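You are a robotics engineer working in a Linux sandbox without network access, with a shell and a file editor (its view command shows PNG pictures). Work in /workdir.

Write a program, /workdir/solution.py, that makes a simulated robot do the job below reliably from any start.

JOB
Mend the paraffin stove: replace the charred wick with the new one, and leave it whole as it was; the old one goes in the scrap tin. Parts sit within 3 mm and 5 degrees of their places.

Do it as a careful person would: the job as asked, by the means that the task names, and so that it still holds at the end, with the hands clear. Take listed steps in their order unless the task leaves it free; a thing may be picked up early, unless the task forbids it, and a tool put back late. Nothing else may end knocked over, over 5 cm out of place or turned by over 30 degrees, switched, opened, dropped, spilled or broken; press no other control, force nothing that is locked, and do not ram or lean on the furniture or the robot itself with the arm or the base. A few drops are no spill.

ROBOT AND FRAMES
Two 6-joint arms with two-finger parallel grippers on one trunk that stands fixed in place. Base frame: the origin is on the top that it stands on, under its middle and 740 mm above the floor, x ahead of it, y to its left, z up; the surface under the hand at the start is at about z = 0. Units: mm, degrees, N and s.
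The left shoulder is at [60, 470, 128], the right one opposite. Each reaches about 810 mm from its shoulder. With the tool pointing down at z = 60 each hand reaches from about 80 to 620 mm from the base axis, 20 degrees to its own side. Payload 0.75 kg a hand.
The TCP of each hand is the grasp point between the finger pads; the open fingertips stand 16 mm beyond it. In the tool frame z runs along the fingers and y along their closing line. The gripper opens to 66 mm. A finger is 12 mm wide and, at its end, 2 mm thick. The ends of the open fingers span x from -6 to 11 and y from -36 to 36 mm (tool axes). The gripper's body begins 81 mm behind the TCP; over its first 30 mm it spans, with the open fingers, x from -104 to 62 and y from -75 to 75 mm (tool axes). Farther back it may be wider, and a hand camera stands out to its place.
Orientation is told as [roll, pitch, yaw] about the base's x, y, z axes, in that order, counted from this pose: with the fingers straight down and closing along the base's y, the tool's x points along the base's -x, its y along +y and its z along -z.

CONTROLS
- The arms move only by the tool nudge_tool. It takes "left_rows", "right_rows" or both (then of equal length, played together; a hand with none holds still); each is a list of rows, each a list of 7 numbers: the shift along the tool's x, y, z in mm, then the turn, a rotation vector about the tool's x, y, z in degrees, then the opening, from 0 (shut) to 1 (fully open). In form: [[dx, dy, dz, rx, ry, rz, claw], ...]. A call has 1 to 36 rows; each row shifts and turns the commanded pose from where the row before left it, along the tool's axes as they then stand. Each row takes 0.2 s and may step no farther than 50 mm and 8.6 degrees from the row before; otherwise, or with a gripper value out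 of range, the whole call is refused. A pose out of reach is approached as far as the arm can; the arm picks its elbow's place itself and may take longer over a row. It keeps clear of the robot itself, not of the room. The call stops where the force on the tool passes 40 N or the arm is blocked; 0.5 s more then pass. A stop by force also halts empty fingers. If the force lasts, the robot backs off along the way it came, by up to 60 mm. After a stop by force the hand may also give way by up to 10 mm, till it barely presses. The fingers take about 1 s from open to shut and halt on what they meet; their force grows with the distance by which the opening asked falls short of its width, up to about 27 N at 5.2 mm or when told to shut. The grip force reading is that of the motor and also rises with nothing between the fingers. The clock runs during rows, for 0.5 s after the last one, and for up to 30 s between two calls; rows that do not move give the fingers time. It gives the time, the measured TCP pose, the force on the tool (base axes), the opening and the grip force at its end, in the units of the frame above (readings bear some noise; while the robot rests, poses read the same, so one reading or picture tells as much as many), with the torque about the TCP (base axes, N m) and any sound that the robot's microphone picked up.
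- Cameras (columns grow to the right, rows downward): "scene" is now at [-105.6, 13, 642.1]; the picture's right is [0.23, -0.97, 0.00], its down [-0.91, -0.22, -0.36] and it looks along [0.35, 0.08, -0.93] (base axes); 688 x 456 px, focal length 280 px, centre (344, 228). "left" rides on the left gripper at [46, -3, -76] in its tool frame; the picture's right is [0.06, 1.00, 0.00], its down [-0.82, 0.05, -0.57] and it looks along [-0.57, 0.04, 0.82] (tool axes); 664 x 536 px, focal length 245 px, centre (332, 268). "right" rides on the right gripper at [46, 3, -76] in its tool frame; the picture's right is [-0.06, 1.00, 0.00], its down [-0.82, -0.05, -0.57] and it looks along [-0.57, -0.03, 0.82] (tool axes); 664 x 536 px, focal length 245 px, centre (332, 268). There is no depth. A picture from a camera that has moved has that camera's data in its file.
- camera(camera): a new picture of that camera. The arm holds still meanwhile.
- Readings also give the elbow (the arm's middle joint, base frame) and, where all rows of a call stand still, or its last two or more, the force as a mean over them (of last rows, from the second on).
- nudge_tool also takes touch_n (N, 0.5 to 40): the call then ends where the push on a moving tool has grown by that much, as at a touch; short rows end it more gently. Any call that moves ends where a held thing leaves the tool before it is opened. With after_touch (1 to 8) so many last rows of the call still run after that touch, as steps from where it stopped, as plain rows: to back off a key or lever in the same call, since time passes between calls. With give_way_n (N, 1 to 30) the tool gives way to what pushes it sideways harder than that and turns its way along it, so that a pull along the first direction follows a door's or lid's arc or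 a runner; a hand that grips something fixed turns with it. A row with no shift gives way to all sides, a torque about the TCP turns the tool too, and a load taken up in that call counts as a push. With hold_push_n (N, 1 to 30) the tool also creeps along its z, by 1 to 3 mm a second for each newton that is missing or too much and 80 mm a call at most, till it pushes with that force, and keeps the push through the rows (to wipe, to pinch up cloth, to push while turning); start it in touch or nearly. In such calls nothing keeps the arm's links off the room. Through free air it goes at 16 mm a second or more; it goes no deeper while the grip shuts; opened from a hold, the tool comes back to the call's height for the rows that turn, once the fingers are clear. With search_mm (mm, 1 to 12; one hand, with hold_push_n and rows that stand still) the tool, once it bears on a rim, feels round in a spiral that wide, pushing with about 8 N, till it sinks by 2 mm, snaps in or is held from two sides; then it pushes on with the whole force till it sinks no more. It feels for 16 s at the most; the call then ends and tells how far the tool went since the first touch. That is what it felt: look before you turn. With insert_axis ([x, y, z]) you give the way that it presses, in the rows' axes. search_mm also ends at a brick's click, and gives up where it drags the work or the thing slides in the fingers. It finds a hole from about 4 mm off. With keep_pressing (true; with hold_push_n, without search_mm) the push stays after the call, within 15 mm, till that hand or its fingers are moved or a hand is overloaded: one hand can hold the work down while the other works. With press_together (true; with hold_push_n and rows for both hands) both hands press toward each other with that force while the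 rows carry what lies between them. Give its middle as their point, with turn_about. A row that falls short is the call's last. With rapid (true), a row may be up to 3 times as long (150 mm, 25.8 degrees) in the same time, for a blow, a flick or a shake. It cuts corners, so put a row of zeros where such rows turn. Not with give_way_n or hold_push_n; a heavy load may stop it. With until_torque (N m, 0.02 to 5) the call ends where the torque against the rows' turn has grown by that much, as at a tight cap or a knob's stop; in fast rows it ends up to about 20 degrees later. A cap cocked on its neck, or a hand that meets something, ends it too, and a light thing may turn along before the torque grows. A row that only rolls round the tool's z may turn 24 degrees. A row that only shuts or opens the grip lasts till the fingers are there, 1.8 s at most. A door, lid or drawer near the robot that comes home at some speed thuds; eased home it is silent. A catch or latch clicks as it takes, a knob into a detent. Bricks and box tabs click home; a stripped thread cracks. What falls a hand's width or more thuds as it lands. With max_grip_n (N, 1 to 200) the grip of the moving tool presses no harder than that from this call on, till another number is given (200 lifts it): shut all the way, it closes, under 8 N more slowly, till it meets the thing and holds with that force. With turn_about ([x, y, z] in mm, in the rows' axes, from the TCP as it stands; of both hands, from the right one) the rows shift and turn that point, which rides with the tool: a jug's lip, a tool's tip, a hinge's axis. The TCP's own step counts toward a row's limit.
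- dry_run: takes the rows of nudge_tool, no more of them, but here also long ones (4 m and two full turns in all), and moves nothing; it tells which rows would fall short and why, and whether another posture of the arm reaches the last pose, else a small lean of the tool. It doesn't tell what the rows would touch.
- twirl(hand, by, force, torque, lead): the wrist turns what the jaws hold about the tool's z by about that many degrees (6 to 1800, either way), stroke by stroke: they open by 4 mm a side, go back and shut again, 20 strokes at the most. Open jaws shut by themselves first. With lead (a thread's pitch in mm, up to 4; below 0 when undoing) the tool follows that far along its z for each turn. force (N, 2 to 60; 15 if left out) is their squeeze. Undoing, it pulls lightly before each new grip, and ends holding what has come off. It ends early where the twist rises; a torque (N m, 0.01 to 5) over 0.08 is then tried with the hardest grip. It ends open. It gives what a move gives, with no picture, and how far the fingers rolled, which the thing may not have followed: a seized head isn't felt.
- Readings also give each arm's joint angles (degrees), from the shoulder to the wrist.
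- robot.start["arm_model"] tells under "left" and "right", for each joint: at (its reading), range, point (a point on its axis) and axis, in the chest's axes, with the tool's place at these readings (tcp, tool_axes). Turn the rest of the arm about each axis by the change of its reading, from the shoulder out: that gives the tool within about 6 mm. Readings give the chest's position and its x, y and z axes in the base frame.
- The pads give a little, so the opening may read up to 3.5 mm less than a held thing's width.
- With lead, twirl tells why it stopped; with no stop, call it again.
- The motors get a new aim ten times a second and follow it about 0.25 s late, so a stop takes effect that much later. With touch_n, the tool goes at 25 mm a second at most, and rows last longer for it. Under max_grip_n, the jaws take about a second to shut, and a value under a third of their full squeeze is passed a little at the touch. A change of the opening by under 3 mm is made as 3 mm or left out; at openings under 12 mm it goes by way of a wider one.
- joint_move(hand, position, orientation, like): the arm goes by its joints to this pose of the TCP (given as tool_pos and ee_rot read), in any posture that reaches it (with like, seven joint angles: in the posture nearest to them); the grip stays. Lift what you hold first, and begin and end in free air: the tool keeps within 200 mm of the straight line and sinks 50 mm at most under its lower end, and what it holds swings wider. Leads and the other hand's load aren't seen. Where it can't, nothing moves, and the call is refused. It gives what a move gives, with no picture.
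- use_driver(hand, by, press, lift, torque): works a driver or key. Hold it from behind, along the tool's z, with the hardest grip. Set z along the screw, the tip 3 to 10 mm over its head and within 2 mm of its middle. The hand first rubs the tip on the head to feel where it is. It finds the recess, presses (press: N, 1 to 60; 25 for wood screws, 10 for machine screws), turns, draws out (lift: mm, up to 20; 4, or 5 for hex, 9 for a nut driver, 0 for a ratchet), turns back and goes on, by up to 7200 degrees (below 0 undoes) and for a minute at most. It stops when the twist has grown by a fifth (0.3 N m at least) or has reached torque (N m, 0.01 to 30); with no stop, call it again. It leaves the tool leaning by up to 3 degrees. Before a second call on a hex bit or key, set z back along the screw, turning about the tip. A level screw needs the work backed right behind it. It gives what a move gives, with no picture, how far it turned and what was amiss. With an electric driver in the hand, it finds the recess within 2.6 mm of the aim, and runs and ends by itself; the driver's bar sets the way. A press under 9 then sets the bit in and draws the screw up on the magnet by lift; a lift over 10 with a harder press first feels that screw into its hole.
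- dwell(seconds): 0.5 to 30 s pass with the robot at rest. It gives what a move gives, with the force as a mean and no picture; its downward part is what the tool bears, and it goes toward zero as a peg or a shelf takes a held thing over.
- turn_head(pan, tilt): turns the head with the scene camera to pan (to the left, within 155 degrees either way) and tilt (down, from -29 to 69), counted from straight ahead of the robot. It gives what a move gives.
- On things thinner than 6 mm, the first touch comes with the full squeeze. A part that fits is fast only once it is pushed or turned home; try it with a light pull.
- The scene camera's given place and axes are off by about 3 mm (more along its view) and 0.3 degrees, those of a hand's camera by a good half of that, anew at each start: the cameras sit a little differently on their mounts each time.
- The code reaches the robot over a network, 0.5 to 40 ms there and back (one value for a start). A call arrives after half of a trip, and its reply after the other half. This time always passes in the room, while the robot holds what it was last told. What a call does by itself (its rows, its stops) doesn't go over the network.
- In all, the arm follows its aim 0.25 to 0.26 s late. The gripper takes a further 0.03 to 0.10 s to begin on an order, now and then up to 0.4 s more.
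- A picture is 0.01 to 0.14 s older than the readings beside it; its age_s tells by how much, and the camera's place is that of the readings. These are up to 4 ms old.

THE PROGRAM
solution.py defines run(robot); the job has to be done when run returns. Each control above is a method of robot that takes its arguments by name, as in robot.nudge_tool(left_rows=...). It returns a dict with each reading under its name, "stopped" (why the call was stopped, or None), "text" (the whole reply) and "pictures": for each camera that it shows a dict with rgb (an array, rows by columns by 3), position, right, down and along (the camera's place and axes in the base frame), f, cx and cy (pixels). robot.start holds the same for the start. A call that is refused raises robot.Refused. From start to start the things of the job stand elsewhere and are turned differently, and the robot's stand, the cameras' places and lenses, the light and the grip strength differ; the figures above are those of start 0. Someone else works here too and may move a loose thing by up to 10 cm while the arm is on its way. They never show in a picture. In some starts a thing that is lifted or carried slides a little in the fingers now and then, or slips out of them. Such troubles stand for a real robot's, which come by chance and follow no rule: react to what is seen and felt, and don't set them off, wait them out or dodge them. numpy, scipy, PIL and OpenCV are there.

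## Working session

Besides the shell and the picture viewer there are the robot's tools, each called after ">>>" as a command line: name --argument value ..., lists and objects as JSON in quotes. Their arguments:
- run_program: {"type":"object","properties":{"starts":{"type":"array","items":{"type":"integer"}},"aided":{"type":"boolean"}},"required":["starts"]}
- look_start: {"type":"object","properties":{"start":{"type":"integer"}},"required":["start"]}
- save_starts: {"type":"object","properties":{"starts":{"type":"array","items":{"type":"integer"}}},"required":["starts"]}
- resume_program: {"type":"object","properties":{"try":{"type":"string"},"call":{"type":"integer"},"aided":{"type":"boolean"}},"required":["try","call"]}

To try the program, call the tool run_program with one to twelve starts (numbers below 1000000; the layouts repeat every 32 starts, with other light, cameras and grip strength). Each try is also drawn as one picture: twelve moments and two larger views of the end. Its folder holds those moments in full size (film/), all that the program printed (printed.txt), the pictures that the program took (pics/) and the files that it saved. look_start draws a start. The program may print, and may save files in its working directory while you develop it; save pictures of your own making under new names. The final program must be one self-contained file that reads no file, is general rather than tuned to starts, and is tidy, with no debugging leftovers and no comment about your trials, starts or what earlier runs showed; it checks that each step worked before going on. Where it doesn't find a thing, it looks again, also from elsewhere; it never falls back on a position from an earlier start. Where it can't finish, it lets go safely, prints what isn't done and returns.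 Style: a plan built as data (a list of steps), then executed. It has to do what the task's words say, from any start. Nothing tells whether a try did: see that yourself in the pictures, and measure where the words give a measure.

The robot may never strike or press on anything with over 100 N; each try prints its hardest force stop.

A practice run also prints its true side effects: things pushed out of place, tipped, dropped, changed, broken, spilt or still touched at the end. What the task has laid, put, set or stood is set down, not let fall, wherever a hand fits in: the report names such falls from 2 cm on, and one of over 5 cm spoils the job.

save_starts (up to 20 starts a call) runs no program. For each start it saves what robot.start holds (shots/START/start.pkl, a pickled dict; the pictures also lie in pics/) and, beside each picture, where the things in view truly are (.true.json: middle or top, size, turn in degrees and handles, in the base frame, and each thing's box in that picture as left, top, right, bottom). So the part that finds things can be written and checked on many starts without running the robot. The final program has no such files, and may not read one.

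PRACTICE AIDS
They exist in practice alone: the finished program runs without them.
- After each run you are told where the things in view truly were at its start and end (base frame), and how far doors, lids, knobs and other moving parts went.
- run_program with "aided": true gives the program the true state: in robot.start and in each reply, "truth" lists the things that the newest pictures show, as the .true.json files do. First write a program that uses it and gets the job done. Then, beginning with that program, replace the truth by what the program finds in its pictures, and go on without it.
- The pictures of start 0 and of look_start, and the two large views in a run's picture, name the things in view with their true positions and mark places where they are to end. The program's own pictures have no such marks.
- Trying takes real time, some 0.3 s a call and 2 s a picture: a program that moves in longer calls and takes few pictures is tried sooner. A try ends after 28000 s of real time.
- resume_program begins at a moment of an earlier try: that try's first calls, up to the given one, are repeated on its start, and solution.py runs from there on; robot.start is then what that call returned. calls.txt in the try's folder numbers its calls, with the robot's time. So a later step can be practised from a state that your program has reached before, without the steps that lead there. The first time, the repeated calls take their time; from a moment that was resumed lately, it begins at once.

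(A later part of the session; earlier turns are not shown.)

```bash
cd /workdir && cat src/f_job.py
```

```text
# ---------------------------------------------------------------- the job

@dataclass(frozen=True)
class Step:
    part: str
    target: str  # "table", "scrap tin" or "stove"
    side: str  # the hand that is tried first


def make_plan():
    stripped = [("pan support", "right"), ("drum", "left"), ("flame spreader", "right"),
                ("outer flame tube", "right"), ("inner flame tube", "right"), ("collar", "right")]
    return [*(Step(part, "table", side) for part, side in stripped),
            Step("charred wick", "scrap tin", "right"),
            Step("new wick", "stove", "left"),
            *(Step(part, "stove", side) for part, side in reversed(stripped))]


@dataclass
class Move:
    """One way to carry a part to a place."""
    cost: float
    hand: Hand
    grip: np.ndarray  # the tool's pose in the part's frame
    base: Thing  # the stove, the tin, or None for the table
    spot: np.ndarray  # the part's pose on that base

    @property
    def goal(self):
        return self.base.pose @ self.spot if self.base else self.spot


TRIES = 6
HOVER = 14.0  # the room under a part that is carried over something
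TIN_FLOOR = 4.0
HOME = np.array([250.0, 420.0, 350.0])
EXACT = np.zeros((6, 6))


def misfit(T, goal):
    """How far a part is from a pose: sideways, upward, and in tilt."""
    off = inverse(goal) @ T
    return math.hypot(*off[:2, 3]), off[2, 3], tilt(off)


class Job:
    def __init__(self, robot):
        self.rig = Rig(robot)
        self.hands = {side: Hand(self.rig, side, robot.start["pictures"][side]) for side in SIDES}
        self.table = Table(self.rig, list(self.hands.values()))

    def other(self, hand):
        return next(other for other in self.hands.values() if other is not hand)

    def holder(self, part):
        return next((hand for hand in self.hands.values() if hand.held is part), None)

    # -- the steps

    def prepare(self):
        """Finds everything, and lets each hand learn its own errors from a safe distance."""
        for hand in self.hands.values():
            hand.calibrate(self.rig.robot.start["pictures"][hand.side])
        self.table.find_all()
        for hand in sorted(self.hands.values(), key=lambda hand: hand.side):
            self.rest(self.other(hand))
            for back, height, lean in ((220, 340, 35), (130, 310, 22)):
                self.travel(hand, self.lookout(hand, back, height, lean))
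                self.sight(hand, self.table.stove, tries=2)
            hand.gauge_slack()

    def perform(self, step):
        part = self.table.parts[step.part]
        for attempt in range(TRIES):
            try:
                if not self.done(step):
                    move = self.choose(part, step)
                    if not move.hand.held:
                        self.take(move.hand, part, move.grip)
                    (self.fit if move.base is self.table.stove else self.set_down)(move.hand, part, move)
                if self.done(step):
                    return
            except Trouble as trouble:
                print(f"{part.name}: {trouble}")
                self.recover(part, attempt)
        raise Trouble(f"the {part.name} doesn't get to the {step.target}")

    def done(self, step):
        part = self.table.parts[step.part]
        if part.pose is None or self.holder(part) or (part.base.name if part.base else "table") != step.target:
            return False
        if step.target == "stove":
            return self.seated(part)
        return step.target == "scrap tin" or tilt(part.pose) < 10

    def seated(self, part):
        sideways, height, slant = misfit(part.pose, self.table.seat(part))
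        return sideways < 2.3 and abs(height) < 2 and slant < 3

    def recover(self, part, attempt):
        """Backs off after any trouble, and finds out where things now are."""
        for hand in self.hands.values():
            if self.resting(hand) and not hand.held:
                continue
            hand.relax()
            hand.run([], rest=4)
            if hand.held and not hand.grips(hand.held):
                print(f"the {part.name} has slipped out")
                part.pose, hand.held = upright([*hand.load()[:2, 3], 0]), None
            if not hand.held:
                hand.set_gap(max(part.fit.opening, hand.read("finger_gap")))
            self.get_clear(hand)
        for hand in self.hands.values():
            if attempt or not hand.held:
                self.rest(hand)
        self.table.refresh()

    def finish(self):
        for hand in self.hands.values():
            self.rest(hand)

    # -- choosing

    def choose(self, part, step):
        """The best way to bring the part to its target, or else to a spot from which that can be done."""
        stove, tin, holder = self.table.stove, self.table.tin, self.holder(part)
        hands = [holder] if holder else sorted(self.hands.values(), key=lambda hand: hand.side != step.side)
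        if step.target != "table":
            base, height = (stove, part.fit.seat) if step.target == "stove" else (tin, TIN_FLOOR)
            for hand in hands:
                self.rest(self.other(hand))
                move = self.best_move(hand, part, base, pose(height * UP))
                if move:
                    return move
        for hand in hands:
            self.rest(self.other(hand))
            best = None
            for cost, spot in self.table.parking(part, self.working_room(), step.side):
                if best and cost + 0.5 > best.cost:
                    break
                best = self.best_move(hand, part, None, pose(spot), cost, best)
            if best:
                return best
        raise Trouble("no hand can get at it")

    def best_move(self, hand, part, base, spot, cost=0.0, best=None):
        """The handiest grip for both ends of a move; on the stove, a part is given its old turn if it can be."""
        fit = part.fit
        goal = base.pose @ spot if base else spot
        turns = {a: upright((0, 0, 0), a) for a in range(0, 360, 15)}
        square = {a: T for a, T in turns.items() if a % 90 == 0 or not fit.finned}
        keeps_turn = base is self.table.stove and part.name != "new wick"
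        for grip_cost, grip in [(0, inverse(hand.hold))] if hand.held else fit.grips():
            if best and cost + grip_cost >= best.cost:
                break
            puts = {b: self.awkwardness(hand, part, base, goal @ T, grip) for b, T in (square if base else turns).items()}
            if min(puts.values()) == math.inf:
                continue
            takes = {0: 0} if hand.held else {a: self.awkwardness(hand, part, part.base, part.pose, T @ grip)
                                              for a, T in square.items()}
            total, a, b = min((cost + grip_cost + takes[a] + puts[b] + 3 * (keeps_turn and a != b), a, b)
                              for a in takes for b in puts)
            if total < (best.cost if best else math.inf):
                best = Move(total, hand, turns[a] @ grip, base, spot @ turns[(b - a) % 360])
        return best

    def awkwardness(self, hand, part, base, place, grip):
        """What it costs to hold a part by this grip, from its place up to where it is clear of its base."""
        lift = max(self.table.top(base, part) + HOVER - place[2, 3], 45)
        tools = [raised(place, height) @ grip for height in (0, lift / 2, lift + 5)]
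        joints = [joints_for(hand.side, T) for T in tools]
        spare = min(map(ease, joints))
        if spare < 3 or np.abs(joints[0][[3, 5]]).max() > 140:
            return math.inf
        ignore = [part, *(self.table.group(base) if base else ())]
        room = self.table.clearance(hand, tools, part.fit.opening, ignore=ignore).min()
        if room < 6:
            return math.inf
        return np.abs(joints[0][[3, 5]]).sum() / 70 + max(30 - room, 0) / 5 + max(15 - spare, 0) / 4

    def working_room(self):
        """The bulk of the arms at their lowest work, which parked parts must leave free."""
        table, balls = self.table, []
        wick = table.parts["new wick"]
        for side, thing, height in (("left", table.stove, 110), ("right", table.stove, 110),
                                    ("right", table.tin, 40), ("left", wick, 40)):
            if thing.pose is not None and thing.base is None:
                tool = pose(thing.place + height * UP, tool_axes(bearing(side, thing.place), 30))
                balls += arm_balls(side, joints_for(side, tool), FULL_GAP)
        return np.vstack(balls)

    # -- getting about

    def travel(self, hand, goal):
        if np.abs(untwist(inverse(hand.pose()) @ goal) * [60, 60, 60, 1, 1, 1]).max() > 3:
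            hand.follow(self.table.route(hand, goal))

    @staticmethod
    def resting(hand):
        return np.linalg.norm(hand.pose()[:3, 3] - HOME * [1, SIDES[hand.side], 1]) < 30

    def rest(self, hand):
        """Takes a hand out of the other's way, and out of the head camera's."""
        if not self.resting(hand):
            place, lean = HOME * [1, SIDES[hand.side], 1], 180 - tilt(hand.pose()) if hand.held else 25
            self.travel(hand, pose(place, tool_axes(bearing(hand.side, place), lean)))

    def get_clear(self, hand, lift=0):
        """Lifts the fingers, or what they hold, straight up till they are clear of everything."""
        start = hand.pose()
        while lift < 200:
            room = self.table.clearance(hand, [raised(start, lift)], hand.read("finger_gap"), hand.burden())
            if room is None or room[0] >= HOVER - 2:
                break
            lift += 3
        for _ in range(3):
            if hand.slide(PAD, carry(start, PAD)[2] + lift):
                return
            hand.shake()
        raise Trouble(f"the {hand.side} hand doesn't come free")

    def lookout(self, hand, back, height, lean, swing=0):
        azimuth = bearing(hand.side, self.table.stove.place) + swing
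        return pose(self.table.stove.place + turn("z", azimuth) @ [-back, 0, height], tool_axes(azimuth, lean))

    # -- seeing

    def sight(self, hand, thing, view=None, looseness=EXACT, tries=1):
        """Finds the group that a thing belongs to, in the hand's camera."""
        for attempt in range(tries):
            others = self.table.near(thing.place) + [h.held for h in self.hands.values() if h.held]
            if hand.find(view or hand.look(), self.table.group(thing), others, looseness):
                return
            if attempt + 1 < tries:
                self.table.refresh()
        raise Trouble(f"the {hand.side} hand doesn't see the {thing.name}")

    def sight_load(self, hand, base):
        """Finds the part in the fingers, and the stove or tin under it."""
        part, view = hand.held, hand.look()
        others = self.table.near(hand.load()[:3, 3])
        if not (hand.find_load(view, others, spread(1.5, 1.5), 0.55) or hand.find_load(view, others, spread(6, 6))):
            raise Trouble("it can't be made out in the fingers")
        if base is self.table.tin:
            self.sight(hand, base, view, standing(4))
        elif base and not part.fit.pinched:
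            self.sight(hand, base, view)
        elif base:
            watcher, part.pose = self.other(hand), hand.load()
            view = watcher.look()
            self.sight(watcher, base, view)
            if not watcher.find(view, [part], others, spread(1.5, 4), pivot=part.fit.pads * UP):
                raise Trouble("the other hand doesn't see it")
            hand.learn_load(part.pose)

    def post_watcher(self, hand):
        """Sets a hand where its camera sees the foot of what the other one fits."""
        posts = [self.lookout(hand, back, height, 48, swing)
                 for swing in (0, 15, -15, 30, -30) for back in (140, 120) for height in (170, 200)]
        rooms = [self.table.clearance(hand, [post], FULL_GAP, slack=5) for post in posts]
        hand.set_gap(FULL_GAP)
        self.travel(hand, posts[np.argmax([-99 if room is None else min(room[0], 30) for room in rooms])])
        self.sight(hand, self.table.stove)

    # -- handling

    def take(self, hand, part, grip):
        fit = part.fit
        looseness = EXACT if part.base is self.table.stove else standing(4)
        over = carry(part.pose, part.shape.bulk()[:, :3])[:, 2].max() - carry(part.pose @ grip, PAD)[2] + 20
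        hand.claw = fit.opening / FULL_GAP
        self.travel(hand, raised(part.pose @ grip, over + 15))
        self.sight(hand, part, looseness=looseness)
        hand.settle(hand.above(part.pose @ grip, PAD, over - 4), PAD, 1.0)
        self.sight(hand, part, looseness=looseness / 9)
        if not hand.creep(PAD, carry(part.pose @ grip, PAD), step=10):
            raise Trouble("the fingers are held up on their way down")
        self.sight(hand, part, looseness=looseness / 9)
        hand.trim(PAD, carry(part.pose @ grip, PAD), 0.7)
        hand.set_gap(0, max_grip_n=fit.force)
        if not hand.grips(part):
            raise Trouble("the fingers have missed it")
        hand.held, hand.hold, part.base = part, inverse(hand.pose()) @ part.pose, None
        self.get_clear(hand, 20)
        self.sight_load(hand, None)

    def let_go(self, hand, base):
        part = hand.held
        hand.relax()
        part.pose, part.base, hand.held = hand.load(), base, None
        hand.set_gap(part.fit.opening)
        self.get_clear(hand)

    def set_down(self, hand, part, move):
        """Stands the part on the table or in the tin."""
        self.travel(hand, raised(move.goal, self.table.top(move.base, part) + 30) @ inverse(hand.hold))
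        self.sight_load(hand, move.base)
        if not move.base and self.table.refresh():
            raise Trouble("its spot has to be chosen anew")
        foot = hand.hold[:3, 3]
        hand.settle(hand.above(move.goal @ inverse(hand.hold), foot, 16), foot, 2.0)
        if (not hand.creep(foot, move.goal[:3, 3] + 5 * UP, step=4) or hand.slide(foot, -15, step=2.5, patience=3.5)
                or hand.load()[2, 3] > move.goal[2, 3] + 6):
            raise Trouble("it doesn't come to rest where it should")
        rested = upright([*hand.load()[:2, 3], move.goal[2, 3]], heading(hand.load()))
        self.let_go(hand, move.base)
        part.pose = rested
        if not hand.find(hand.look(), [part], self.table.near(part.place), standing(3)):
            raise Trouble("it isn't where it was set down")

    def fit(self, hand, part, move):
        """Lowers the part onto its seat on the stove."""
        fit, stove = part.fit, self.table.stove

        def at(height):
            return raised(move.goal, height - fit.seat) @ inverse(hand.hold)

        top = self.table.top(stove, part)
        self.travel(hand, at(top + HOVER + 6))
        if fit.pinched:
            self.post_watcher(self.other(hand))
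        self.sight_load(hand, stove)
        if top > fit.mouth + 20:
            hand.settle(at(top + HOVER - 4), hand.hold[:3, 3], 1.5)
            hand.glide(at(fit.mouth + 22))
            self.sight_load(hand, stove)
        for _ in range(4):
            if self.line_up(hand, move, at(fit.mouth - 2)) and self.push_home(hand, move):
                break
            hand.relax()
            hand.slide(hand.hold[:3, 3], fit.mouth + 7)
            self.sight_load(hand, stove)
        else:
            raise Trouble("it doesn't go onto its seat")
        self.let_go(hand, stove)
        self.inspect(hand, part)

    def line_up(self, hand, move, entered):
        """Brings the part upright and just over the mouth of its seat; False if it doesn't come to rest there."""
        foot = hand.hold[:3, 3]
        hand.settle(hand.above(entered, foot, 7), foot)
        for _ in range(4):
            self.sight_load(hand, move.base)
            sideways, _, slant = misfit(hand.load(), move.goal)
            if sideways < 0.6:
                return slant < 3
            hand.trim(hand.hold[:3, 3], move.goal[:3, 3] + (hand.held.fit.mouth + 5 - hand.held.fit.seat) * UP)
        return sideways < 1.2 and slant < 3

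    def push_home(self, hand, move):
        """Through the mouth, and down onto the middle of the seat; False if it isn't then seen to sit there."""
        fit, foot, seat = hand.held.fit, hand.hold[:3, 3], move.goal[:3, 3]
        if not hand.creep(foot, seat + (fit.mouth - 4 - fit.seat) * UP, step=3):
            return False
        for _ in range(3):
            if hand.load()[2, 3] < fit.seat + 6 or hand.slide(foot, fit.seat + 5):
                break
            hand.shake()
        else:
            return False
        self.sight_load(hand, move.base)
        for _ in range(3):
            if misfit(hand.load(), move.goal)[0] > 0.9:
                hand.trim(hand.hold[:3, 3], seat + 3 * UP, tolerance=0.6, tries=3)
            hand.creep(hand.hold[:3, 3], seat, step=2)
            self.sight_load(hand, move.base)
            sideways, height, _ = misfit(hand.load(), move.goal)
            if sideways < 1.3 and height < 2:
                return True
        return sideways < 2 and height < 2.5

    def inspect(self, hand, part):
        """Measures how a part sits on the stove, now that it is let go."""
        view, seat = hand.look(), upright(self.table.seat(part)[:3, 3], heading(part.pose))
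        rest = [t for t in self.table.group(part) if t is not part]
        part.pose = seat
        hand.find(view, rest, [part], EXACT)
        if not hand.find(view, [part], rest, spread(2, 2)):
            raise Trouble("it isn't seen on its seat")
        if self.seated(part):
            part.pose = upright([*(seat[:2, 3] + part.place[:2]) / 2, seat[2, 3]], heading(part.pose))


def run(robot):
    job, plan = Job(robot), make_plan()
    try:
        job.prepare()
        while plan:
            job.perform(plan[0])
            print(f"{plan[0].part}: at the {plan.pop(0).target}")
    except Trouble as trouble:
        print(f"stopped: {trouble}")
        print("not done: " + "; ".join(f"{step.part} to the {step.target}" for step in plan))
    job.finish()
```

```bash
cd /workdir && cat src/c_parts.py src/e_table.py; cat dev/hooks.py dev/mk.sh
```

```text
# ---------------------------------------------------------------- the parts

TANK = Shape([(0, 0, -1), (98, 0, -1), (100, 3, -1), (100, 38.4, 0), (99.1, 41.7, 0), (96.6, 45, 0), (59.9, 60, 1),
              (55.9, 72, 1), (55.9, 84, 1), (51.7, 84, 1), (49.85, 80.9, 1), (49.85, 72, 1), (17.9, 72, 1),
              (17.9, 113.5, 0), (16.7, 116, 1), (0, 116, -1)], fittings=[(118, 0), (118, 82)])
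WICK = Shape([(18.5, 0, -1), (22.45, 0, 1), (22.45, 50.4, 0), (21.4, 52, 1), (19.6, 52, 0), (18.5, 50.5, 1),
              (18.5, 0, -1)])
CHARRED = Shape(np.insert(np.c_[WICK.corners, WICK.kinds], 2, (22.45, 38, 1), axis=0))
COLLAR = Shape([(23, 0, -1), (29.6, 0, 1), (29.6, 29.9, 1), (26.1, 30, 1), (26.1, 53.4, 1), (24.15, 56.2, 0),
                (20.2, 56.5, 1), (20.2, 53, -1), (23, 53, -1), (23, 0, -1)])
INNER = Shape([(13.3, 0, -1), (16.4, 0, 0), (17.9, 1.5, 0), (17.9, 80, 1), (14.7, 80.1, 1), (13.3, 77.8, 1),
               (13.3, 0, -1)])
OUTER = Shape([(26.4, 0, -1), (29.7, 0, 1), (29.7, 86, 1), (26.4, 86, 1), (26.4, 0, -1)])
SPREADER = Shape([(0, 0, -1), (11.3, 0, 1), (12.7, 2.5, 0), (12.7, 8.9, -1), (28.3, 8.9, 1), (28.3, 12, 1),
                  (6.8, 15.2, 1), (6.8, 30.4, 0), (5.5, 33, 1), (0, 33, -1)])
DRUM = Shape([(45, 0, -1), (49.2, 0, 1), (49.2, 172, 1), (45.8, 172, 1), (25.85, 172, 1), (25.85, 170, -1),
              (45, 170, -1), (45, 0, -1)])
FINS = [plate([(30, 12), (62, 12), (85, 26), (85, 34), (30, 34)], 4, yaw) for yaw in (45, 135, 225, 315)]
SUPPORT = Shape([(50.2, 0, -1), (54.9, 0, 1), (54.9, 12, 1), (50.2, 12, -1), (50.2, 0, -1)],
                [line for lines, _ in FINS for line in lines], [block for _, block in FINS])


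def tin_shape(length=60.0, width=50.0, height=30.0, wall=3.0, floor=4.0, rounding=8.0):
    lines, walls = [], []
    for yaw, out, half in ((0, length, width), (90, width, length), (180, length, width), (270, width, length)):
        R = turn("z", yaw)
        for x, z, facing in ((out, height, UP), (out - wall, height, UP), (out - wall, floor, -R[:, 0])):
            lines.append((R @ [x, rounding - half, z], R @ [x, half - rounding, z], facing))
        corners = [[x, y, z] for x in (out - wall, out) for y in (-half, half) for z in (0, height)]
        walls.append(half_spaces(corners @ R.T))
    return Shape(lines=lines, blocks=walls)


TIN = tin_shape()
EASEL = plate([(-96.5, 0), (96.5, 0), (52, 265)], 210, 0)
LEAFLET = Shape(lines=EASEL[0], blocks=[EASEL[1]])


FULL_GAP = 66.0
PAD = np.array([3.5, 0.0, 10.0])  # where the fingers bear, in the tool's frame


@dataclass(frozen=True)
class Fit:
    """How a part sits on the stove, and how it is held."""
    shape: Shape
    seat: float  # the height of its foot on the stove
    mouth: float  # the height at which its foot meets the part that guides it
    pads: float  # the height of the finger pads above its foot
    width: float  # between the fingers
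    across: float = 0.0  # from its axis to the middle of the grip
    force: float = 200.0
    lean: float = 30.0  # of the fingers, from straight down
    finned: bool = False  # held along one of four fins
    pinched: bool = False  # held by its lid, so that it blinds the hand's camera

    @property
    def opening(self):
        return min(self.width + 19, FULL_GAP)

    def grips(self):
        """Tool poses in the part's frame, each with its cost; any of them may be turned about the part."""
        for lean in sorted(range(15, 81, 5), key=lambda lean: abs(lean - self.lean - 1)):
            ahead = (self.shape.height - self.pads) * math.tan(math.radians(lean)) if self.pinched else 0
            for across in sorted({self.across, -self.across}):
                R = tool_axes(0, lean)
                grip = pose([ahead, across, self.pads] - R @ PAD, R)
                yield abs(lean - self.lean) / 5, upright((0, 0, 0), 45 if self.finned else 0) @ grip


PARTS = {
    "new wick": Fit(WICK, seat=72, mouth=116, pads=38, width=44, force=15),
    "charred wick": Fit(CHARRED, seat=72, mouth=116, pads=38, width=44, force=15),
    "collar": Fit(COLLAR, seat=72, mouth=124, pads=42, width=51),
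    "inner flame tube": Fit(INNER, seat=116, mouth=127, pads=62, width=34.5),
    "outer flame tube": Fit(OUTER, seat=102, mouth=128.5, pads=68, width=58),
    "flame spreader": Fit(SPREADER, seat=187, mouth=196, pads=24.5, width=12.5),
    "drum": Fit(DRUM, seat=72, mouth=84, pads=162, width=24, across=36, lean=35, pinched=True),
    "pan support": Fit(SUPPORT, seat=232, mouth=244, pads=29, width=54.5, across=57.5, finned=True),
}


@dataclass(eq=False)
class Thing:
    name: str
    shape: Shape
    pose: np.ndarray = None
    base: "Thing" = None  # what it sits on or in, if not the table

    @property
    def place(self):
        return self.pose[:3, 3]

    @property
    def fit(self):
        return PARTS[self.name]


class Rig:
    """The robot and its newest readings."""

    def __init__(self, robot):
        self.robot, self.state = robot, robot.start

    def call(self, name, **arguments):
        self.state = getattr(self.robot, name)(**arguments)
        return self.state

    def picture(self, camera):
        return self.robot.camera(camera=camera)["pictures"][camera]


# ---------------------------------------------------------------- the table and what stands on it

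WORK_MIDDLE, WORK_REACH = np.array([260.0, 0.0, 0.0]), np.array([340.0, 560.0])
HEAD_POSES = ((0, 62), (22, 56), (-22, 56), (0, 69))


def standing(mm, degrees=3.0):
    """How loosely a thing that stands on a level top is known."""
    return spread((0, 0, degrees), (mm, mm, 0))


class Table:
    """Where things are, as the head's camera sees them, and where there is room between them."""

    def __init__(self, rig, hands):
        self.rig, self.hands = rig, hands
        self.stove, self.tin, self.leaflet = Thing("stove", TANK), Thing("scrap tin", TIN), Thing("leaflet", LEAFLET)
        self.parts = {name: Thing(name, fit.shape) for name, fit in PARTS.items()}
        self.head = None
        self.spots = WORK_MIDDLE + flat_grid(WORK_REACH + 100, 10)
        self.bare = np.zeros(len(self.spots), bool)

    def things(self):
        """Everything whose place is known and that no hand holds."""
        held = [hand.held for hand in self.hands]
        return [t for t in (self.stove, self.leaflet, self.tin, *self.parts.values())
                if t.pose is not None and t not in held]

    def near(self, place):
        return [t for t in self.things() if np.linalg.norm((t.place - place)[:2]) < 130 + min(t.shape.radius, 100)]

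    def group(self, thing):
        """The thing that stands on the table, and all that it bears."""
        base = thing.base or thing
        return [base] + [t for t in self.things() if t.base is base]

    def seat(self, part):
        return raised(self.stove.pose, part.fit.seat)

    def top(self, base, without):
        """How high a group of things stands, one of them apart."""
        return max(t.place[2] + t.shape.height for t in self.group(base) if t is not without) if base else 0.0

    def shift(self, base, foot):
        motion = foot @ inverse(base.pose)
        for thing in self.group(base):
            thing.pose = motion @ thing.pose

    # -- seeing

    def look(self, head=HEAD_POSES[0]):
        if head != self.head:
            self.rig.call("turn_head", pan=head[0], tilt=head[1])
            self.head = head
        picture = self.rig.picture("scene")
        view, camera = View(picture), camera_pose(picture)
        balls = np.vstack([hand.bulk() for hand in self.hands])
        view.mask_balls(carry(inverse(camera), balls[:, :3]), balls[:, 3] + 6)
        return view, camera

    def sweep(self, view, camera, group, middle, reach, yaws=None, least=0.5):
        """The best place within reach where a group of things shows and nothing else stands."""
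        base = group[0]
        others = [t for t in self.things() if t not in self.group(base)]
        items = [(t.shape, np.eye(4) if t is base else inverse(base.pose) @ t.pose) for t in group]
        if yaws is None:
            yaws = np.arange(0, 180 if base is self.tin else 90, 7.5) if any(t.shape.lines for t in group) else [0]
        for match, foot in view.sweep(items, camera, middle, reach, yaws, grain=2 + int(base.shape.radius / 60),
                                      others=[(t.shape, inverse(camera) @ t.pose) for t in others]):
            if match.merit > least and all(t.shape.distance(carry(inverse(t.pose), foot[:3, 3:].T + 5 * UP))[0] > 12
                                           for t in others):
                return foot
        return None

    def find_stove(self, view, camera):
        """Finds the whole stove: its place by the tank and the drum, then its turn by the pan support."""
        self.stove.pose = np.eye(4)
        for part in self.parts.values():
            if part.name != "new wick":
                part.base, part.pose = self.stove, self.seat(part)
        outside = [self.stove, self.parts["drum"], self.parts["pan support"]]
        foot = self.sweep(view, camera, outside[:2], WORK_MIDDLE, WORK_REACH)
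        if foot is not None:
            foot = self.sweep(view, camera, outside, foot[:3, 3], 1)
        if foot is not None:
            self.shift(self.stove, upright(foot[:3, 3], wrapped(heading(foot), 90)))
        return foot is not None

    def find_all(self):
        """Finds the whole stove and the things round it, and where the table is bare."""
        stove_found, loose = False, [self.leaflet, self.tin, self.parts["new wick"]]
        for head in HEAD_POSES:
            view, camera = self.look(head)
            stove_found = stove_found or self.find_stove(view, camera)
            for thing in loose:
                if stove_found and thing.pose is None:
                    yaws = np.arange(-90, 91, 4) if thing is self.leaflet else None
                    thing.pose = self.sweep(view, camera, [thing], WORK_MIDDLE, WORK_REACH, yaws)
            self.note_bare(view, camera)
            if all(thing.pose is not None for thing in loose):
                return
        missing = [t.name for t in loose[1:] if t.pose is None] if stove_found else ["stove"]
        if missing:
            raise Trouble("can't find the " + " or the ".join(missing))

    def note_bare(self, view, camera):
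        """Notes the spots that show the colour which most of the table has."""
        points = carry(inverse(camera), self.spots)
        shown, colours = view.shows(points), np.log(view.image[view.cells(points)] + 4)
        tints = np.c_[np.diff(colours, axis=1), colours.mean(1) / 8]
        near = shown & np.all(np.abs(self.spots - WORK_MIDDLE)[:, :2] < 0.7 * WORK_REACH, axis=1)
        self.bare |= shown & (np.linalg.norm(tints - np.median(tints[near], axis=0), axis=1) < 0.14)

    def refresh(self):
        """Follows things that have been moved, as far as they are in sight; tells whether any were."""
        view, camera = self.look()
        moved = False
        for base in [t for t in self.things() if t.base is None]:
            group, by_foot = self.group(base), into_camera(camera, base.place)
            outside = [base] + sorted(group[1:], key=lambda t: -t.shape.radius)[:2]
            items, others = ([(t.shape, inverse(camera) @ t.pose) for t in things]
                             for things in (outside, [t for t in self.near(base.place) if t not in group]))
            here = view.match(items, by_foot @ spread((0.3, 0.3, 2), 3.5) @ by_foot.T, others)
            if here.merit < 0.55:
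                turns = range(-15, 16, 5) if any(t.shape.lines for t in outside) else (0,)
                foot = self.sweep(view, camera, outside, base.place, 115, np.add(heading(base.pose), turns),
                                  least=max(0.55, here.merit + 0.15))
                if foot is not None and np.linalg.norm(foot[:3, 3] - base.place) > 8:
                    print(f"the {base.name} has been moved")
                    self.shift(base, foot)
                    moved = True
        return moved

    # -- room

    def clearance(self, hand, tools, gap, load=None, ignore=(), slack=0.0):
        """For each tool pose, the room round the arm and a (shape, hold) load; None if one is out of reach."""
        joints = np.array([joints_for(hand.side, T) for T in tools])
        if min(map(ease, joints)) < slack:
            return None
        upper, balls = map(np.array, zip(*(arm_balls(hand.side, q, gap) for q in joints)))
        if load:
            bulk = load[0].bulk()
            balls = np.concatenate([balls, [moved_balls(T @ load[1], bulk) for T in tools]], axis=1)
        flat = balls.reshape(-1, 4)
        fixed = np.vstack([TRUNK_BALLS, *(other.bulk() for other in self.hands if other is not hand)])
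        gaps = [(cdist(flat[:, :3], fixed[:, :3]) - fixed[:, 3]).min(1), flat[:, 2] + 25,
                np.concatenate([(cdist(b[:, :3], u[:8, :3]) - u[:8, 3]).min(1) for b, u in zip(balls, upper)])]
        gaps += [t.shape.distance(carry(inverse(t.pose), flat[:, :3])) for t in self.things() if t not in ignore]
        return (np.min(gaps, axis=0) - flat[:, 3]).reshape(len(tools), -1).min(1)

    def route(self, hand, goal):
        """Tool poses along a short and roomy way to the goal."""
        start, best, most = hand.pose(), None, 5.0
        slack = min(0.0, ease(joints_for(hand.side, start)) - 2)
        ways = [(corners, by_joints) for corners in sorted(self.ways(start, goal), key=way_length)
                for by_joints in (False, True)]
        for corners, by_joints in ways:
            tools = [T for A, B in zip(corners, corners[1:])
                     for T in (swing(hand.side, A, B) if by_joints else steps(A, B, 20.0))]
            room = self.clearance(hand, tools, hand.read("finger_gap"), hand.burden(), slack=slack)
            if room is None or np.abs(np.diff([joints_for(hand.side, T) for T in [start, *tools]], axis=0)).max() > 30:
                continue
            if hand.held and max(tilt(T @ hand.hold) for T in tools) > max(tilt(hand.load()), tilt(goal @ hand.hold)) + 8:
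                continue
            from_ends = cdist([T[:3, 3] for T in tools], [start[:3, 3], goal[:3, 3]]).min(1)
            room = (room + np.maximum(22 - 0.25 * from_ends, 0)).min()
            if room > most + 2:
                best, most = tools, room
            if most > 32:
                break
        if best is None:
            raise Trouble(f"the {hand.side} hand has no free way")
        return best

    @staticmethod
    def ways(start, goal):
        yield [start, goal]
        low, high = sorted([start[2, 3], goal[2, 3]])
        for top in high + np.array([0, 30, 70, 120]):
            up, over = raised(start, top - start[2, 3]), raised(goal, top - goal[2, 3])
            yield from ([start, up, goal], [start, over, goal], [start, up, over, goal])
        chance = np.random.default_rng(0)
        for _ in range(200):
            corners = [between(start, goal, share) for share in np.sort(chance.uniform(-0.1, 1.1, 2)).clip(0, 1)]
            for T in corners:
                T[:3, 3] = *(T[:2, 3] + chance.normal(0, 55, 2)), chance.uniform(low, high + 90)
            yield [start, *corners, goal]

    def parking(self, part, busy, side):
        """Bare spots and their costs, the best first: roomy, handy for one arm, clear of the busy balls."""
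        rows = len(np.unique(self.spots[:, 1]))
        bare = cv2.medianBlur(self.bare.reshape(rows, -1).astype(np.uint8), 3)
        room = 10 * cv2.distanceTransform(bare, cv2.DIST_L2, 5).ravel() + 10
        for thing in self.things():
            if thing is not part:
                room = np.minimum(room, thing.shape.distance(carry(inverse(thing.pose), self.spots + 10 * UP)))
        low = np.vstack([TRUNK_BALLS, busy])
        low = low[low[:, 2] - low[:, 3] < part.shape.height + 25]
        room = np.minimum(room, (cdist(self.spots[:, :2], low[:, :2]) - low[:, 3]).min(1) + 10) - part.shape.radius
        stretch = np.abs(np.linalg.norm((self.spots - shoulder(side))[:, :2], axis=1) - 440)
        cost = (np.maximum(65 - room, 0) / 15 + np.maximum(stretch - 70, 0) / 50
                + np.linalg.norm(self.spots - self.stove.place, axis=1) / 250)
        cost[(room < 18) | (stretch > 200)] = np.inf
        while cost.min() < np.inf:
            spot = self.spots[cost.argmin()]
            yield cost.min(), spot
            cost[np.linalg.norm(self.spots - spot, axis=1) < 35] = np.inf


def swing(side, A, B):
    """Poses on the way from A to B on which the joints turn evenly, without A."""
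    first, last = joints_for(side, A), joints_for(side, B)
    count = 1 + int(np.abs(last - first).max() / 3)
    return [forward(side, q) for q in np.linspace(first, last, count + 1)[1:-1]] + [B]


def way_length(corners):
    return np.linalg.norm(np.diff([T[:3, 3] for T in corners], axis=0), axis=1).sum()

# ======== development hooks (never part of the final program)
import pickle as _pk, time as _tm
np.set_printoptions(precision=2, suppress=True, linewidth=220)
DBG = dict(n=0, log=[], tag='', depth=0)
_F, _print = [], print
def _dbg(*a):
    if not _F: _F.append(open('debug.txt', 'w'))
    _print(*a, file=_F[0], flush=True)
def print(*a):
    _dbg('##', DBG['n'], *a)
    if ': at the' not in str(a[0]): _print(DBG['n'], *a)
_call, _pic, _match = Rig.call, Rig.picture, View.match
def _c(self, name, **k):
    DBG['n'] += 1; r = _call(self, name, **k)
    if r.get('stopped'): print('   !! call', DBG['n'], 'stopped:', r['stopped'])
    for line in r['text'].split('\n'):
        if 'sound' in line or 'heard' in line: print('   !! call', DBG['n'], line)
    return r
def _p(self, cam):
    DBG['n'] += 1; r = self.robot.camera(camera=cam); DBG['pic'] = (DBG['n'], cam); DBG['truth'] = r.get('truth'); return r['pictures'][cam]
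def _names(): return {id(v): k for k, v in globals().items() if isinstance(v, Shape)}
def _m(self, items, cov, others=(), **k):
    f = _match(self, items, cov, others, **k); nm = _names()
    enc = lambda its: [(nm.get(id(s)), T) for s, T in its]
    DBG['log'].append(dict(pic=DBG.get('pic'), items=enc(items), others=enc(others), cov=cov, X=f.motion, score=f.score, free=np.packbits(self.free), sum=float(self.image.sum())))
    x = untwist(f.motion); c = items[0][1][:3, 3]
    _dbg(f"        m{len(DBG['log'])-1} {DBG.get('pic')} {'+'.join(str(nm.get(id(s)))[:3] for s, _ in items)} sc {f.score:.2f} seen {f.seen:.2f} sur {f.surprise:.1f} rot {np.degrees(np.linalg.norm(x[:3])):.1f} d {carry(f.motion, c) - c}")
    return f
Rig.call, Rig.picture, View.match = _c, _p, _m
def _state(h):
    s = f"pad {carry(h.pose(), PAD).round(1)} lag {(h.pose()[:3, 3] - h.pose_at(h.aim)[:3, 3]).round(1)} F {np.round(h.read('contact_force'))} gap {h.read('finger_gap')}"
    if h.held:
        L = h.load(); s += f" load {L[:3, 3].round(1)} tilt {(L[:2, 2] * 57.3).round(1)} yaw {heading(L):.0f}"
    return s
def _trace(cls, name, hand=lambda s, a: s):
    f = getattr(cls, name)
    def g(self, *a, **k):
        n = DBG['n']; r = f(self, *a, **k)
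        if DBG['n'] > n: _dbg(f"   {n}-{DBG['n']} {hand(self, a).side[0]} {name} {r if isinstance(r, (bool, np.bool_)) else ''} {_state(hand(self, a))}")
        return r
    setattr(cls, name, g)
for _n in ('settle', 'creep', 'slide', 'shake', 'relax', 'set_gap'): _trace(Hand, _n)
for _n in ('travel', 'sight_load', 'line_up', 'push_home', 'inspect'): _trace(Job, _n, lambda s, a: a[0])
_ch = Job.choose
def _choose(s, part, step):
    m = _ch(s, part, step)
    def az(T): return round(wrapped(heading(T @ pose(rotation=FINGERS_DOWN)) - bearing(m.hand.side, T[:3, 3])))
    _dbg(f"== {DBG['n']} {part.name}->{step.target} {m.hand.side} cost {m.cost:.1f} lean {180-tilt(m.grip):.0f} az {az(part.pose@m.grip)} {az(m.goal@m.grip)} from {part.place.round()} goal {m.goal[:3,3].round(1)} yaw {heading(m.goal):.0f}")
    return m
Job.choose = _choose
_run = run
def run(robot):
    try: _run(robot)
    finally: _pk.dump(DBG['log'], open('log.pkl', 'wb')); _dbg('cpu', _tm.process_time())
#!/bin/bash
# usage: mk.sh [experiment.py] ; builds solution.py (with hooks) and dev/S.py (library only)
cd /workdir
cat src/*.py > dev/S.py
cat src/*.py $1 dev/hooks.py > solution.py
python3 -c "import ast;ast.parse(open('solution.py').read())"
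```

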